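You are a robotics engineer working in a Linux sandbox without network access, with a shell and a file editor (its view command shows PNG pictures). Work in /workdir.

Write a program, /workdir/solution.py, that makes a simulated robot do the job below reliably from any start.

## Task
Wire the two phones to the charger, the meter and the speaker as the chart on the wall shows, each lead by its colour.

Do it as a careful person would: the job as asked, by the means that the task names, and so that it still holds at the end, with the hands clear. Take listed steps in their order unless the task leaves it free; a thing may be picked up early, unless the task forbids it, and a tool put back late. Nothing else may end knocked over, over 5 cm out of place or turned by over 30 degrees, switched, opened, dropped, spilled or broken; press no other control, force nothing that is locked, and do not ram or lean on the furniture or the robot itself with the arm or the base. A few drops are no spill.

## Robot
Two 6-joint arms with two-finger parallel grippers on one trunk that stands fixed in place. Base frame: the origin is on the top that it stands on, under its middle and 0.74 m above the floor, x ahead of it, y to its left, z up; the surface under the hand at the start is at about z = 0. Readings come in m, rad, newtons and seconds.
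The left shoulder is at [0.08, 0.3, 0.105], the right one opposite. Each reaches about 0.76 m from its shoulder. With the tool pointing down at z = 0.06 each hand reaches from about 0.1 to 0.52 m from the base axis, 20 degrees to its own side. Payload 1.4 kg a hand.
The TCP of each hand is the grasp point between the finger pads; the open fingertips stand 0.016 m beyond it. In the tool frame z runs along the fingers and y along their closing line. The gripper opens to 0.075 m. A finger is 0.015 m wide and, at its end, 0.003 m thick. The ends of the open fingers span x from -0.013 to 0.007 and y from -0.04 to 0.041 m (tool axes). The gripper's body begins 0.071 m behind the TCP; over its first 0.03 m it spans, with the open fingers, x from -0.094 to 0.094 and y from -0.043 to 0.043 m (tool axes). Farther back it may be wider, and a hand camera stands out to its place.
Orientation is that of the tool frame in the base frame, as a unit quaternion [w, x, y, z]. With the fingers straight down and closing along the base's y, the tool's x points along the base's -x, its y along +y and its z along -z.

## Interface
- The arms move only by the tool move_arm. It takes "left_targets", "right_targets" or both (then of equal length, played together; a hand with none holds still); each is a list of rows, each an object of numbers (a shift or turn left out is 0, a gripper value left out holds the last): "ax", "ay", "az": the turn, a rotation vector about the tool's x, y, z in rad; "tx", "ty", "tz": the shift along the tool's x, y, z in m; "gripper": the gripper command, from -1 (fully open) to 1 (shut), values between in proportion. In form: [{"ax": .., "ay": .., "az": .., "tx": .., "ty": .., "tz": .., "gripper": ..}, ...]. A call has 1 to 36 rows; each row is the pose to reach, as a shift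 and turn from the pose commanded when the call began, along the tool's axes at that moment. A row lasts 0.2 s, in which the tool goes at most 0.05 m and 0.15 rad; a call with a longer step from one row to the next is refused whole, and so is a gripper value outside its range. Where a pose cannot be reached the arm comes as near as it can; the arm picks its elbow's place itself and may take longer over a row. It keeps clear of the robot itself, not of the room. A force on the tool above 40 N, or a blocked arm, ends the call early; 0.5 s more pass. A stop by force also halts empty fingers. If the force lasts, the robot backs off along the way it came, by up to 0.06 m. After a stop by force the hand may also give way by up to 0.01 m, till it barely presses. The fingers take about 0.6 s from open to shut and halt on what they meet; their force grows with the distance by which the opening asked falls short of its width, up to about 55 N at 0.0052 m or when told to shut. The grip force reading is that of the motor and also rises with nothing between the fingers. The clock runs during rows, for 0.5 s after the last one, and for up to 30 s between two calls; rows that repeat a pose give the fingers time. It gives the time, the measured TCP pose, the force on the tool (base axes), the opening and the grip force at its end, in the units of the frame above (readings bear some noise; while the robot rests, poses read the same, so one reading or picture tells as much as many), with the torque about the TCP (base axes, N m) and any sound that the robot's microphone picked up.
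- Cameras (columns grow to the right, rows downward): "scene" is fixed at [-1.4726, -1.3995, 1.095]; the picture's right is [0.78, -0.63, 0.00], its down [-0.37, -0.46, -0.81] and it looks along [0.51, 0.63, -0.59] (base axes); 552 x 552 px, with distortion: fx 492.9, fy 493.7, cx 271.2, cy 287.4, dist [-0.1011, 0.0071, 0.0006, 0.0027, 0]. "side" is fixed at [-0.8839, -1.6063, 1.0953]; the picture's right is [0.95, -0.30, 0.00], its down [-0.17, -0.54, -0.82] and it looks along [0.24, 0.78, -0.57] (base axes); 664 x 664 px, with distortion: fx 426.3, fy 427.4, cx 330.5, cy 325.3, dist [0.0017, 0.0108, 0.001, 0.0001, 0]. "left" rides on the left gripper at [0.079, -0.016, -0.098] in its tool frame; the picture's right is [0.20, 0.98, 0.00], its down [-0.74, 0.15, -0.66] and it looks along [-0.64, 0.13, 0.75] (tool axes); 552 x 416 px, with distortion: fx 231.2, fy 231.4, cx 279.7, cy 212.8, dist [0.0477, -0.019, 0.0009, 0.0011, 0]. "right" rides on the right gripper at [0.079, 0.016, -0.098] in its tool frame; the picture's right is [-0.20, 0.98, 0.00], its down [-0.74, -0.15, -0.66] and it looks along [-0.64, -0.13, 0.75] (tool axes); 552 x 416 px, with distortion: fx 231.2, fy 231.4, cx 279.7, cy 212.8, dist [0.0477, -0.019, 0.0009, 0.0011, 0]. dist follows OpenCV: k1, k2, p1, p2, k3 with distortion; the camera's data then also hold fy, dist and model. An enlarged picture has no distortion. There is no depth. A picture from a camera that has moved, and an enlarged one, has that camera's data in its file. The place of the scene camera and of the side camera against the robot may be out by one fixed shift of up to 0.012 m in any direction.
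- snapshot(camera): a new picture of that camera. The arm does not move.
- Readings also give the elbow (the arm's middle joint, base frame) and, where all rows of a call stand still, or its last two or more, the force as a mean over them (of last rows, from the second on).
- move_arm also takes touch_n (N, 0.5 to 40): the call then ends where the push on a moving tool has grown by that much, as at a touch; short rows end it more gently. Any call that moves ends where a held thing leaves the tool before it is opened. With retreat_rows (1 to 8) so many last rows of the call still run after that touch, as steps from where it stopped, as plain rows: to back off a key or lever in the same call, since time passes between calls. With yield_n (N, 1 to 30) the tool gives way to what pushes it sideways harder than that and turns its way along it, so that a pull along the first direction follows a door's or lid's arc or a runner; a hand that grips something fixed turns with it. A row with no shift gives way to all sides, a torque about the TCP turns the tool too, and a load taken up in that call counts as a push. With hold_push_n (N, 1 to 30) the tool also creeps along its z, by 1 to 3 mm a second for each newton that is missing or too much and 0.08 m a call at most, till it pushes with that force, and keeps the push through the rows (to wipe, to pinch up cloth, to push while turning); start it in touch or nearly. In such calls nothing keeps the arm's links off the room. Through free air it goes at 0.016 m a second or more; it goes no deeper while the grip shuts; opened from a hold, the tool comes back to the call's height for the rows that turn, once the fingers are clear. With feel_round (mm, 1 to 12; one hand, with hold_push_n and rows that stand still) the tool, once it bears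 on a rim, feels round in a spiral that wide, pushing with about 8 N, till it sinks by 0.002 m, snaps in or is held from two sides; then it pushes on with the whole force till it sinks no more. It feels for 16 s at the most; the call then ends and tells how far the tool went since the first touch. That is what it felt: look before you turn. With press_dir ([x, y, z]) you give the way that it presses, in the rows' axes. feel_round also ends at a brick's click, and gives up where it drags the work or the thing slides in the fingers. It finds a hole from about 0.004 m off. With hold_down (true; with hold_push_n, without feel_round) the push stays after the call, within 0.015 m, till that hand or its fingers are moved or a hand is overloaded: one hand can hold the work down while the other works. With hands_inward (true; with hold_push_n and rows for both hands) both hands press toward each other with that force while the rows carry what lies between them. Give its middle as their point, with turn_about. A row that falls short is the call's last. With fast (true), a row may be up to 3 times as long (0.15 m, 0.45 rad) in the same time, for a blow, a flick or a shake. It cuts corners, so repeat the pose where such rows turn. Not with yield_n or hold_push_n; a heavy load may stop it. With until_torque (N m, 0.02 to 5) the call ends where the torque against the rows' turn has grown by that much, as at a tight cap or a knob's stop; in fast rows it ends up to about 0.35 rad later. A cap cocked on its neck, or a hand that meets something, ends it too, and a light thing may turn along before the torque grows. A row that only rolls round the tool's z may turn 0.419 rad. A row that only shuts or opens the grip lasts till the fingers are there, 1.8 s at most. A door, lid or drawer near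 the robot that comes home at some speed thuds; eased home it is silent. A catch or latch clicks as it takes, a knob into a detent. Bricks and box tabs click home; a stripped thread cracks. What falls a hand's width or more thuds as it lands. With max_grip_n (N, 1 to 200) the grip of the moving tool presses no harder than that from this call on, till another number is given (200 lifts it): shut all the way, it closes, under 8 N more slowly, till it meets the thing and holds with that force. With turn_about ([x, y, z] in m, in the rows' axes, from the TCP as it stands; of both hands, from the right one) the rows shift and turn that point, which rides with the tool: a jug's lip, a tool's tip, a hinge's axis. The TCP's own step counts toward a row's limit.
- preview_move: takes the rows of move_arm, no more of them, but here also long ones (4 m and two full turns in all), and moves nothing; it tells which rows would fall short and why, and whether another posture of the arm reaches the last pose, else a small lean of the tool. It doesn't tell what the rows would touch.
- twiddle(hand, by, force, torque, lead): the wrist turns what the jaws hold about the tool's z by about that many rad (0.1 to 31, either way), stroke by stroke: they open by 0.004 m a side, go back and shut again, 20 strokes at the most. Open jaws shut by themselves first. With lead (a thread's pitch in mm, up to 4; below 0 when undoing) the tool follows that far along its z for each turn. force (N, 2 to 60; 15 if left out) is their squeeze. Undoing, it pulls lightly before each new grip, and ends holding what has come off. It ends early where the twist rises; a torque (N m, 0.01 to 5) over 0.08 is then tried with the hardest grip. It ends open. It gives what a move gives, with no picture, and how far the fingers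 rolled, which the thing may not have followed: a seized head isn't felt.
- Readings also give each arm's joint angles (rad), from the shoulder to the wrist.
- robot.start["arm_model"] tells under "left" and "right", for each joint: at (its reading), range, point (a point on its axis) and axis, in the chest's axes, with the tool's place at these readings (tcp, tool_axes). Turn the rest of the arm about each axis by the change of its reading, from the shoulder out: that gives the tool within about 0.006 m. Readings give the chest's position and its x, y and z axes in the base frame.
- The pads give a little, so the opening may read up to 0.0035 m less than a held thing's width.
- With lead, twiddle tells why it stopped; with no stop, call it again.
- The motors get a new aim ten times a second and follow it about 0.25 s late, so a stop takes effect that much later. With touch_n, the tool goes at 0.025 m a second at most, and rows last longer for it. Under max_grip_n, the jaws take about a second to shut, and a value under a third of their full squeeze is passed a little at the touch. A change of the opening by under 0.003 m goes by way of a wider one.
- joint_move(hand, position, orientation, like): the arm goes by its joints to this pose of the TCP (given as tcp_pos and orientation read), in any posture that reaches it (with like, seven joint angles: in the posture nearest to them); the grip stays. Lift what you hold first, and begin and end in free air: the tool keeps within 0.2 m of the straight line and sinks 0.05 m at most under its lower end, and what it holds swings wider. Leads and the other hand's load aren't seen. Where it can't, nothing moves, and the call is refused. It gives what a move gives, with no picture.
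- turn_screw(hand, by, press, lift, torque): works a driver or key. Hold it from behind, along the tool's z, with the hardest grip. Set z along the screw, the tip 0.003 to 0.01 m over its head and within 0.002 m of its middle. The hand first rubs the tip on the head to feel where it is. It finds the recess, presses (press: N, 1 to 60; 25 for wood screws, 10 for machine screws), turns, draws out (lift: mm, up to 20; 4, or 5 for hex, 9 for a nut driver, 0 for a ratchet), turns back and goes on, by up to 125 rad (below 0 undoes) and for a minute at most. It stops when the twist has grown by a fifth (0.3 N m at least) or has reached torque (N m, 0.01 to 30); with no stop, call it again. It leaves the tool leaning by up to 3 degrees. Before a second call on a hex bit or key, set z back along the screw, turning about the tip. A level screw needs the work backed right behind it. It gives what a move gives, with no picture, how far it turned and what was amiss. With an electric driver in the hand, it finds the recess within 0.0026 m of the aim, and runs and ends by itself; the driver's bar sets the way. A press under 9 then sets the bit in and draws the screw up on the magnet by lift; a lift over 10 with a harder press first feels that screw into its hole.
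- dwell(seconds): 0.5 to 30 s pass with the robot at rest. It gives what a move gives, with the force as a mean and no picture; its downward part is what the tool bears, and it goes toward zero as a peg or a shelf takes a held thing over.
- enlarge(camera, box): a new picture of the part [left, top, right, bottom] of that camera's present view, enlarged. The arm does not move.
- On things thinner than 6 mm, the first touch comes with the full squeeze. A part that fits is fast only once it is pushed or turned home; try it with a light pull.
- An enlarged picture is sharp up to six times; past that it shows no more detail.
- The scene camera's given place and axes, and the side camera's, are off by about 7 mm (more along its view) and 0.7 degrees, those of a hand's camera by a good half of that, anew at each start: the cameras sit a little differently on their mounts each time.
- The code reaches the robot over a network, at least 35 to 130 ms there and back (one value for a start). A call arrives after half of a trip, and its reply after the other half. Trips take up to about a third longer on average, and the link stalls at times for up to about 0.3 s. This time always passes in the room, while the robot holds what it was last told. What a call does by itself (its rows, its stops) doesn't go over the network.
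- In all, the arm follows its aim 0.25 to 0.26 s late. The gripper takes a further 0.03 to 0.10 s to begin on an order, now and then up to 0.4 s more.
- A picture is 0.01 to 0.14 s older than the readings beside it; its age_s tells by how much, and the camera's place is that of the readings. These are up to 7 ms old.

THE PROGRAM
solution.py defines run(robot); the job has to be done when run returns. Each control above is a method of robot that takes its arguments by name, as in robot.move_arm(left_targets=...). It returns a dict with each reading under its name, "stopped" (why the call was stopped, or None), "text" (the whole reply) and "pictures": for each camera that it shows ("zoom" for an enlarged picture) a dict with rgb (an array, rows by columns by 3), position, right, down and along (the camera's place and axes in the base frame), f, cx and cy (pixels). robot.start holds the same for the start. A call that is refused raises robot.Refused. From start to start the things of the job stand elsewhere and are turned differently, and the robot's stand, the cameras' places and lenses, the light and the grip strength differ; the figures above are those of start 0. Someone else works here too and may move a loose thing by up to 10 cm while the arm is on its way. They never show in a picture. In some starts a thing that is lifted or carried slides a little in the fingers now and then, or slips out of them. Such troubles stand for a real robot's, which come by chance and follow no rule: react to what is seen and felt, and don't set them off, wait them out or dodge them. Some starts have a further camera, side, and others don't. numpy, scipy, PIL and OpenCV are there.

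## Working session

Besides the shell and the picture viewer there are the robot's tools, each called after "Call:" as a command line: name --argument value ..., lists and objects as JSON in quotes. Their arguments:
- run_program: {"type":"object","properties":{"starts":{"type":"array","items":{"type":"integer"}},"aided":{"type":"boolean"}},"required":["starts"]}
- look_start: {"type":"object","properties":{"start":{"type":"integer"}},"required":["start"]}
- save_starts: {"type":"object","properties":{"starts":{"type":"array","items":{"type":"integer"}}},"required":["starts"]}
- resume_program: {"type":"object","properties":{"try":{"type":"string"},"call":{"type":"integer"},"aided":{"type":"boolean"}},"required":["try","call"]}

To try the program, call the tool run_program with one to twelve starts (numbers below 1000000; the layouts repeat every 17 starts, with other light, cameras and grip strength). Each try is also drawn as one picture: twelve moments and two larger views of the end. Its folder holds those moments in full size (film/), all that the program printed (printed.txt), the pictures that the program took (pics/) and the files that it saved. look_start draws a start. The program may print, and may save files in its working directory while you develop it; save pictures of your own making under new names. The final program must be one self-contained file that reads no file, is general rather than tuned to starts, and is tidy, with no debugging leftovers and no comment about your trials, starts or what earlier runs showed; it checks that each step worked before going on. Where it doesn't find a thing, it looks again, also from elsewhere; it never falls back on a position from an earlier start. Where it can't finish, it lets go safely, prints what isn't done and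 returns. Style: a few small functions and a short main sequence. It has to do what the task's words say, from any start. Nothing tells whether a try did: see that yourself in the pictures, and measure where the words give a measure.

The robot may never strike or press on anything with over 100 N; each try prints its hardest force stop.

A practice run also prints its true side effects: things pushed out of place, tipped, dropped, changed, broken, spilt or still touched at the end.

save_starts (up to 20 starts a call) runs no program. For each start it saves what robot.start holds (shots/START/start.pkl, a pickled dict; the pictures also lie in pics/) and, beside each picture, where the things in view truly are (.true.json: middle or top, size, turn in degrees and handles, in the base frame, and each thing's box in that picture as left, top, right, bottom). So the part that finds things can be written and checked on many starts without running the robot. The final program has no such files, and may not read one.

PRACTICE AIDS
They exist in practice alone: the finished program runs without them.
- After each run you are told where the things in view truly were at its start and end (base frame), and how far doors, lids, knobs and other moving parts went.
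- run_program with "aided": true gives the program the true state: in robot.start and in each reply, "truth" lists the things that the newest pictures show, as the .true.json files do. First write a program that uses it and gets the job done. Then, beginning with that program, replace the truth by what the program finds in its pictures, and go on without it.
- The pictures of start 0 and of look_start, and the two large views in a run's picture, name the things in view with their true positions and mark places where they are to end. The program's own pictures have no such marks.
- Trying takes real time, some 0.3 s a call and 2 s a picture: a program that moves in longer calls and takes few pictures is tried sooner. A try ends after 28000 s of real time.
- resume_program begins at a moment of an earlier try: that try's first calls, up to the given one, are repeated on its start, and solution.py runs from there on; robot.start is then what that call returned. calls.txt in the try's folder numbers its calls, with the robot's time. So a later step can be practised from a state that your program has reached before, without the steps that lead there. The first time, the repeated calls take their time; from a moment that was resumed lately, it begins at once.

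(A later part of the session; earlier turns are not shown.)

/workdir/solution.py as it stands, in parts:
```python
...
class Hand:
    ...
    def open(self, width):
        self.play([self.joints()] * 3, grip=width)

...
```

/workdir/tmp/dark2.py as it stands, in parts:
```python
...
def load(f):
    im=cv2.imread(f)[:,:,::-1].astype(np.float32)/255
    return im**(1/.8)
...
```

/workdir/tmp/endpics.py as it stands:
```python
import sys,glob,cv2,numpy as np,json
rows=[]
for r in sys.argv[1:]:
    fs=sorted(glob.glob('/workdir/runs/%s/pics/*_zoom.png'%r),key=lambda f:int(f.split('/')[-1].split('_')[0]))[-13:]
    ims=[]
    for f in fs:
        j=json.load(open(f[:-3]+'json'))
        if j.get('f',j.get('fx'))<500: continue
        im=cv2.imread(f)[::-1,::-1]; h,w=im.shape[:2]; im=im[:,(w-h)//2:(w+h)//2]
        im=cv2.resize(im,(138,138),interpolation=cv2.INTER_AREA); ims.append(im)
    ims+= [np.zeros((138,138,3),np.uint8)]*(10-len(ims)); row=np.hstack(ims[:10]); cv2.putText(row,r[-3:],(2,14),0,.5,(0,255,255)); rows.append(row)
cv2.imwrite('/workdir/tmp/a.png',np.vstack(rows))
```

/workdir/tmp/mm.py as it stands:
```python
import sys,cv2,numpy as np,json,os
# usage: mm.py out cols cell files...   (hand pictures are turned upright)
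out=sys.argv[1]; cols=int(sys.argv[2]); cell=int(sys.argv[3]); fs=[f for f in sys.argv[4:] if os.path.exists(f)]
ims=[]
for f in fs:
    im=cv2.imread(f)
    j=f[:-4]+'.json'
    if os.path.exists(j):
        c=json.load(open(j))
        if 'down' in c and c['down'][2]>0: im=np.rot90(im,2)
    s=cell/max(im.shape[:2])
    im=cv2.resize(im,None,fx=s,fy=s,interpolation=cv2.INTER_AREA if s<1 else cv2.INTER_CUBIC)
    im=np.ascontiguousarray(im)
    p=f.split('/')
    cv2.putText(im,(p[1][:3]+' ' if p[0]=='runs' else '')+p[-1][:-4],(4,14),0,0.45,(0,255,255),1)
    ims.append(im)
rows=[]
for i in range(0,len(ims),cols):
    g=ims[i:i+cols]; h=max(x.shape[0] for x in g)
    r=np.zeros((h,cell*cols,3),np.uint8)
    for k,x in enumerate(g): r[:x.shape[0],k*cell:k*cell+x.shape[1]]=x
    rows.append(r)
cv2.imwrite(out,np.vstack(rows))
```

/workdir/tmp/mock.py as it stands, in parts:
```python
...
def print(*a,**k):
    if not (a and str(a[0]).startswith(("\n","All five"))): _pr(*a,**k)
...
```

Call:
run_program --starts '[411,428,445,376,379,381]'

```text
start 411: the program ran to its end; ended at 818 s after 587 calls; force stops 0; side effects: none; picture: runs/042_start411/film.png
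truly, at the start (base frame, m): black lead middle [0.277, 0.187, 0.002]; black plug middle [0.368, 0.224, 0.005], turned -67.0 degrees; black plug middle [0.389, 0.174, 0.005], turned -67.0 degrees; orange lead middle [0.217, 0.134, 0.002]; orange plug middle [0.322, 0.138, 0.005], turned -103.0 degrees; orange plug middle [0.309, 0.085, 0.004], turned -103.0 degrees; red lead middle [0.293, 0.033, 0.002]; red plug middle [0.393, 0.067, 0.006], turned -86.0 degrees; red plug middle [0.397, 0.014, 0.006], turned -86.0 degrees; purple lead middle [0.289, -0.091, 0.002]; purple plug middle [0.392, -0.07, 0.005], turned -93.0 degrees; purple plug middle [0.388, -0.124, 0.004], turned -93.0 degrees; blue lead middle [0.216, -0.229, 0.002]; blue plug middle [0.297, -0.163, 0.004], turned -66.0 degrees; blue plug middle [0.32, -0.212, 0.005], turned -66.0 degrees; test speaker middle [0.499, 0.225, 0.066], turned -90.0 degrees
truly, at the end (base frame, m): black lead middle [0.358, 0.202, 0.019]; black plug middle [0.454, 0.205, 0.046], turned -90.0 degrees; black plug middle [0.454, 0.147, 0.038], turned -90.0 degrees; orange lead middle [0.353, -0.062, 0.025]; orange plug middle [0.451, -0.032, 0.046], turned -90.0 degrees; orange plug middle [0.45, -0.096, 0.046], turned -90.0 degrees; red lead middle [0.362, 0.151, 0.024]; red plug middle [0.452, 0.245, 0.046], turned -90.0 degrees; red plug middle [0.452, 0.052, 0.046], turned -90.0 degrees; purple lead middle [0.352, -0.172, 0.022]; purple plug middle [0.452, -0.136, 0.046], turned -90.0 degrees; purple plug middle [0.45, -0.213, 0.038], turned -90.0 degrees; blue lead middle [0.353, 0.066, 0.022]; blue plug middle [0.45, 0.12, 0.038], turned -90.0 degrees; blue plug middle [0.452, 0.01, 0.046], turned -90.0 degrees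; orange swivel cap middle [0.26, -0.426, 0.007], turned -90.0 degrees
All five leads are plugged in.

start 428: the program ran to its end; ended at 832 s after 555 calls; force stops 0; side effects: none; picture: runs/042_start428/film.png
truly, at the start (base frame, m): black lead middle [0.277, 0.187, 0.002]; black plug middle [0.368, 0.224, 0.005], turned -67.0 degrees; black plug middle [0.389, 0.174, 0.005], turned -67.0 degrees; orange lead middle [0.217, 0.134, 0.002]; orange plug middle [0.322, 0.138, 0.005], turned -103.0 degrees; orange plug middle [0.309, 0.085, 0.004], turned -103.0 degrees; red lead middle [0.293, 0.033, 0.002]; red plug middle [0.393, 0.067, 0.006], turned -86.0 degrees; red plug middle [0.397, 0.014, 0.006], turned -86.0 degrees; purple lead middle [0.289, -0.091, 0.002]; purple plug middle [0.392, -0.07, 0.005], turned -93.0 degrees; purple plug middle [0.388, -0.124, 0.004], turned -93.0 degrees; blue lead middle [0.216, -0.229, 0.002]; blue plug middle [0.297, -0.163, 0.004], turned -66.0 degrees; blue plug middle [0.32, -0.212, 0.005], turned -66.0 degrees; test speaker middle [0.499, 0.225, 0.066], turned -90.0 degrees
truly, at the end (base frame, m): black lead middle [0.358, 0.202, 0.02]; black plug middle [0.454, 0.205, 0.046], turned -90.0 degrees; black plug middle [0.454, 0.147, 0.038], turned -90.0 degrees; orange lead middle [0.353, -0.062, 0.025]; orange plug middle [0.452, -0.032, 0.046], turned -90.0 degrees; orange plug middle [0.45, -0.096, 0.046], turned -90.0 degrees; red lead middle [0.362, 0.148, 0.024]; red plug middle [0.452, 0.245, 0.046], turned -90.0 degrees; red plug middle [0.452, 0.052, 0.046], turned -90.0 degrees; purple lead middle [0.352, -0.174, 0.022]; purple plug middle [0.452, -0.136, 0.046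], turned -90.0 degrees; purple plug middle [0.45, -0.213, 0.037], turned -90.0 degrees; blue lead middle [0.353, 0.067, 0.022]; blue plug middle [0.45, 0.12, 0.037], turned -90.0 degrees; blue plug middle [0.452, 0.01, 0.046], turned -90.0 degrees; orange swivel cap middle [0.26, -0.426, 0.007], turned -90.0 degrees
All five leads are plugged in.

start 445: the program ran to its end; ended at 803 s after 568 calls; force stops 0; side effects: none; picture: runs/042_start445/film.png
truly, at the start (base frame, m): black lead middle [0.277, 0.187, 0.002]; black plug middle [0.368, 0.224, 0.005], turned -67.0 degrees; black plug middle [0.389, 0.174, 0.005], turned -67.0 degrees; orange lead middle [0.217, 0.134, 0.002]; orange plug middle [0.322, 0.138, 0.005], turned -103.0 degrees; orange plug middle [0.309, 0.085, 0.004], turned -103.0 degrees; red lead middle [0.293, 0.033, 0.002]; red plug middle [0.393, 0.067, 0.006], turned -86.0 degrees; purple lead middle [0.289, -0.091, 0.002]; purple plug middle [0.392, -0.07, 0.005], turned -93.0 degrees; purple plug middle [0.388, -0.124, 0.004], turned -93.0 degrees; blue lead middle [0.216, -0.229, 0.002]; blue plug middle [0.297, -0.163, 0.004], turned -66.0 degrees; blue plug middle [0.32, -0.212, 0.005], turned -66.0 degrees; test speaker middle [0.499, 0.225, 0.066], turned -90.0 degrees; red swivel cap middle [0.308, -0.33, 0.007], turned -90.0 degrees
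truly, at the end (base frame, m): black lead middle [0.359, 0.204, 0.021]; black plug middle [0.454, 0.205, 0.046], turned -90.0 degrees; black plug middle [0.454, 0.147, 0.038], turned -90.0 degrees; orange lead middle [0.353, -0.062, 0.025]; orange plug middle [0.452, -0.032, 0.046], turned -90.0 degrees; orange plug middle [0.45, -0.096, 0.046], turned -90.0 degrees; red lead middle [0.362, 0.149, 0.024]; red plug middle [0.452, 0.245, 0.046], turned -90.0 degrees; purple lead middle [0.352, -0.174, 0.022]; purple plug middle [0.452, -0.136, 0.046], turned -90.0 degrees; purple plug middle [0.45, -0.213, 0.037], turned -90.0 degrees; blue lead middle [0.353, 0.066, 0.022]; blue plug middle [0.45, 0.12, 0.037], turned -90.0 degrees; blue plug middle [0.452, 0.01, 0.046], turned -90.0 degrees; orange swivel cap middle [0.26, -0.426, 0.007], turned -90.0 degrees; green swivel cap middle [0.308, -0.426, 0.007], turned -90.0 degrees
All five leads are plugged in.

start 376: the program ran to its end; ended at 820 s after 581 calls; force stops 0; side effects: none; picture: runs/042_start376/film.png
truly, at the start (base frame, m): black lead middle [0.298, 0.386, 0.002]; black plug middle [0.404, 0.365, 0.005], turned -116.0 degrees; black plug middle [0.381, 0.316, 0.005], turned -116.0 degrees; orange lead middle [0.307, 0.206, 0.002]; orange plug middle [0.406, 0.244, 0.005], turned -84.0 degrees; orange plug middle [0.411, 0.19, 0.004], turned -84.0 degrees; red lead middle [0.241, 0.119, 0.002]; red plug middle [0.348, 0.123, 0.006], turned -103.0 degrees; red plug middle [0.336, 0.07, 0.006], turned -103.0 degrees; purple lead middle [0.292, 0.038, 0.002]; purple plug middle [0.4, 0.031, 0.005], turned -114.0 degrees; purple plug middle [0.377, -0.018, 0.004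], turned -114.0 degrees; blue lead middle [0.206, -0.087, 0.002]; blue plug middle [0.31, -0.081, 0.004], turned -102.0 degrees; test speaker middle [0.499, 0.325, 0.066], turned -90.0 degrees; lock knob middle [0.365, -0.33, 0.009], turned -90.0 degrees
truly, at the end (base frame, m): black lead middle [0.352, 0.275, 0.021]; black plug middle [0.454, 0.305, 0.046], turned -90.0 degrees; black plug middle [0.454, 0.247, 0.037], turned -90.0 degrees; orange lead middle [0.353, 0.037, 0.024]; orange plug middle [0.452, 0.068, 0.046], turned -90.0 degrees; orange plug middle [0.45, 0.004, 0.046], turned -90.0 degrees; red lead middle [0.361, 0.25, 0.027]; red plug middle [0.452, 0.345, 0.046], turned -89.0 degrees; red plug middle [0.452, 0.152, 0.046], turned -90.0 degrees; purple lead middle [0.352, -0.08, 0.022]; purple plug middle [0.452, -0.036, 0.046], turned -90.0 degrees; purple plug middle [0.45, -0.113, 0.038], turned -90.0 degrees; blue lead middle [0.353, 0.163, 0.022]; blue plug middle [0.45, 0.22, 0.038], turned -90.0 degrees; orange swivel cap middle [0.26, -0.326, 0.007], turned -90.0 degrees; green swivel cap middle [0.308, -0.326, 0.007], turned -90.0 degrees
Trying again: another lead lies across one blue plug
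All five leads are plugged in.

start 379: the program ran to its end; ended at 808 s after 562 calls; force stops 0; side effects: none; picture: runs/042_start379/film.png
truly, at the start (base frame, m): black lead middle [0.286, 0.201, 0.002]; black plug middle [0.392, 0.18, 0.005], turned -115.0 degrees; black plug middle [0.369, 0.132, 0.005], turned -115.0 degrees; orange lead middle [0.29, 0.037, 0.002]; orange plug middle [0.372, 0.078, 0.005], turned -58.0 degrees; red lead middle [0.234, -0.022, 0.002]; red plug middle [0.339, -0.01, 0.006], turned -98.0 degrees; red plug middle [0.332, -0.063, 0.006], turned -98.0 degrees; purple lead middle [0.304, -0.177, 0.002]; purple plug middle [0.4, -0.143, 0.005], turned -77.0 degrees; purple plug middle [0.411, -0.196, 0.004], turned -77.0 degrees; blue lead middle [0.205, -0.24, 0.002]; blue plug middle [0.307, -0.217, 0.004], turned -92.0 degrees; blue plug middle [0.306, -0.271, 0.005], turned -92.0 degrees; pink phone middle [0.531, -0.263, 0.038], turned -90.0 degrees; test speaker middle [0.499, 0.175, 0.066], turned -90.0 degrees
truly, at the end (base frame, m): black lead middle [0.352, 0.126, 0.021]; black plug middle [0.454, 0.155, 0.046], turned -90.0 degrees; black plug middle [0.454, 0.097, 0.037], turned -90.0 degrees; orange lead middle [0.359, -0.088, 0.024]; orange plug middle [0.452, -0.082, 0.046], turned -90.0 degrees; orange plug middle [0.45, -0.146, 0.046], turned -90.0 degrees; red lead middle [0.361, 0.098, 0.028]; red plug middle [0.452, 0.195, 0.046], turned -90.0 degrees; red plug middle [0.452, 0.002, 0.046], turned -90.0 degrees; purple lead middle [0.353, -0.21, 0.022]; purple plug middle [0.452, -0.186, 0.046], turned -90.0 degrees; purple plug middle [0.45, -0.263, 0.038], turned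 -90.0 degrees; blue lead middle [0.353, 0.01, 0.022]; blue plug middle [0.45, 0.07, 0.037], turned -90.0 degrees; blue plug middle [0.452, -0.04, 0.046], turned -90.0 degrees; blue swivel cap middle [0.26, -0.428, 0.007], turned -90.0 degrees
All five leads are plugged in.

start 381: the program ran to its end; ended at 958 s after 620 calls; force stops 0; side effects: none; picture: runs/042_start381/film.png
truly, at the start (base frame, m): black lead middle [0.193, 0.275, 0.003]; black plug middle [0.301, 0.287, 0.005], turned -99.0 degrees; orange lead middle [0.299, 0.226, 0.002]; orange plug middle [0.404, 0.235, 0.005], turned -100.0 degrees; orange plug middle [0.394, 0.182, 0.004], turned -100.0 degrees; red lead middle [0.283, 0.055, 0.003]; red plug middle [0.365, 0.121, 0.006], turned -68.0 degrees; red plug middle [0.39, 0.072, 0.006], turned -67.0 degrees; purple lead middle [0.26, 0.03, 0.003]; purple plug middle [0.362, 0.013, 0.005], turned -112.0 degrees; purple plug middle [0.342, -0.037, 0.004], turned -111.0 degrees; blue lead middle [0.285, -0.111, 0.002]; blue plug middle [0.387, -0.089, 0.004], turned -93.0 degrees; blue plug middle [0.385, -0.143, 0.005], turned -93.0 degrees; test speaker middle [0.499, 0.325, 0.066], turned -90.0 degrees; lock knob middle [0.365, -0.33, 0.009], turned -90.0 degrees
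truly, at the end (base frame, m): black lead middle [0.352, 0.274, 0.021]; black plug middle [0.454, 0.305, 0.046], turned -90.0 degrees; black plug middle [0.454, 0.247, 0.037], turned -90.0 degrees; orange lead middle [0.353, 0.037, 0.024]; orange plug middle [0.452, 0.068, 0.046], turned -90.0 degrees; orange plug middle [0.45, 0.004, 0.046], turned -90.0 degrees; red lead middle [0.361, 0.248, 0.027]; red plug middle [0.451, 0.345, 0.046], turned -89.0 degrees; red plug middle [0.452, 0.152, 0.046], turned -90.0 degrees; purple lead middle [0.352, -0.075, 0.022]; purple plug middle [0.452, -0.036, 0.046], turned -90.0 degrees; purple plug middle [0.45, -0.113, 0.038], turned -90.0 degrees; blue lead middle [0.353, 0.167, 0.022]; blue plug middle [0.45, 0.22, 0.037], turned -90.0 degrees; orange swivel cap middle [0.26, -0.326, 0.007], turned -90.0 degrees; green swivel cap middle [0.308, -0.326, 0.007], turned -90.0 degrees
All five leads are plugged in.
```

```bash
cd /workdir; cmp solution.py tmp/clean_042.py && cmp solution.py runs/042_start411/solution.py && echo same; grep -n "#D\|open('\|pickle\|say(" solution.py | head -3; python3 tmp/endpics.py 042_start445 042_start376 042_start381 041_start358 041_start363 041_start367 041_start368 041_start369; python3 tmp/mm.py tmp/m.jpg 3 460 $(python3 -c "
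import glob,json
fs=sorted(glob.glob('runs/041_start365/pics/*_zoom.json'),key=lambda f:int(f.split('/')[-1].split('_')[0]))
print(*[f[:-4]+'png' for f in fs[-14:] if json.load(open(f))['f']<300][-3:])")
```

```text
same
```

View /workdir/tmp/a.png

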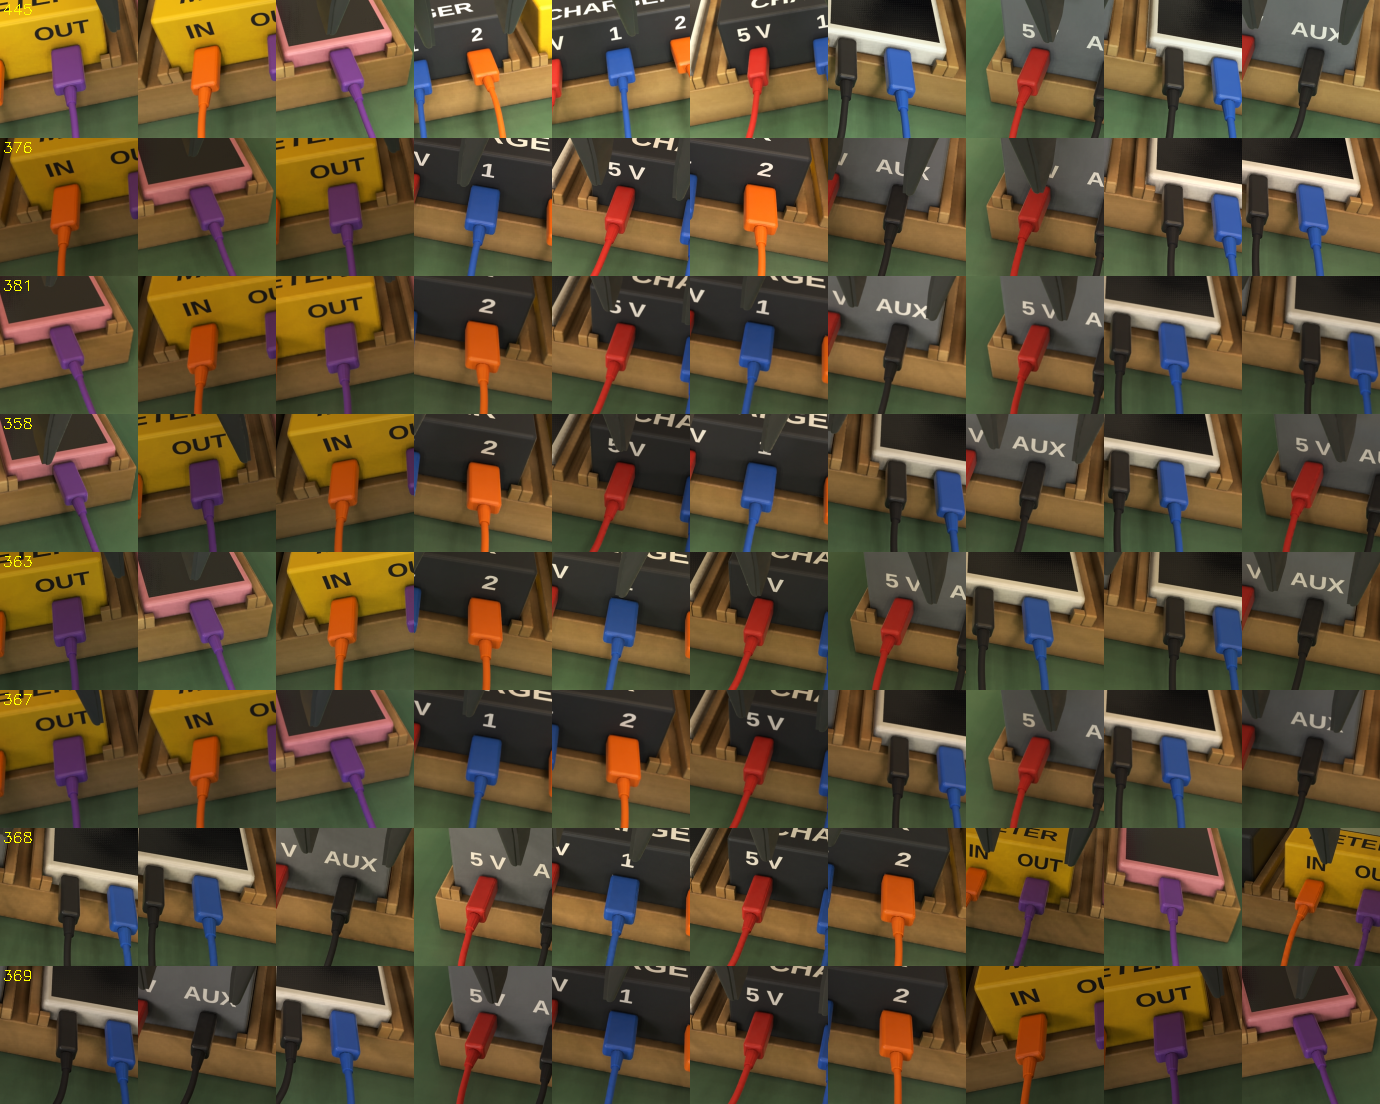

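View /workdir/tmp/m.jpg

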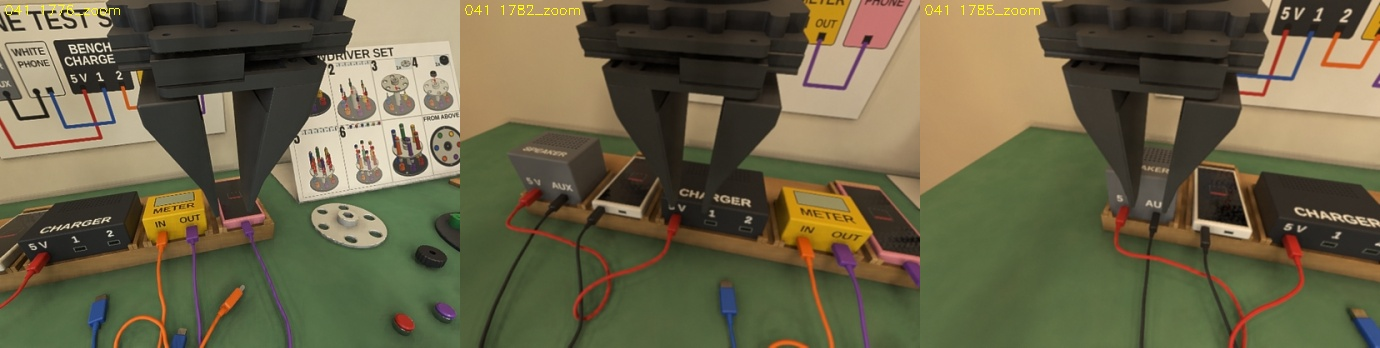

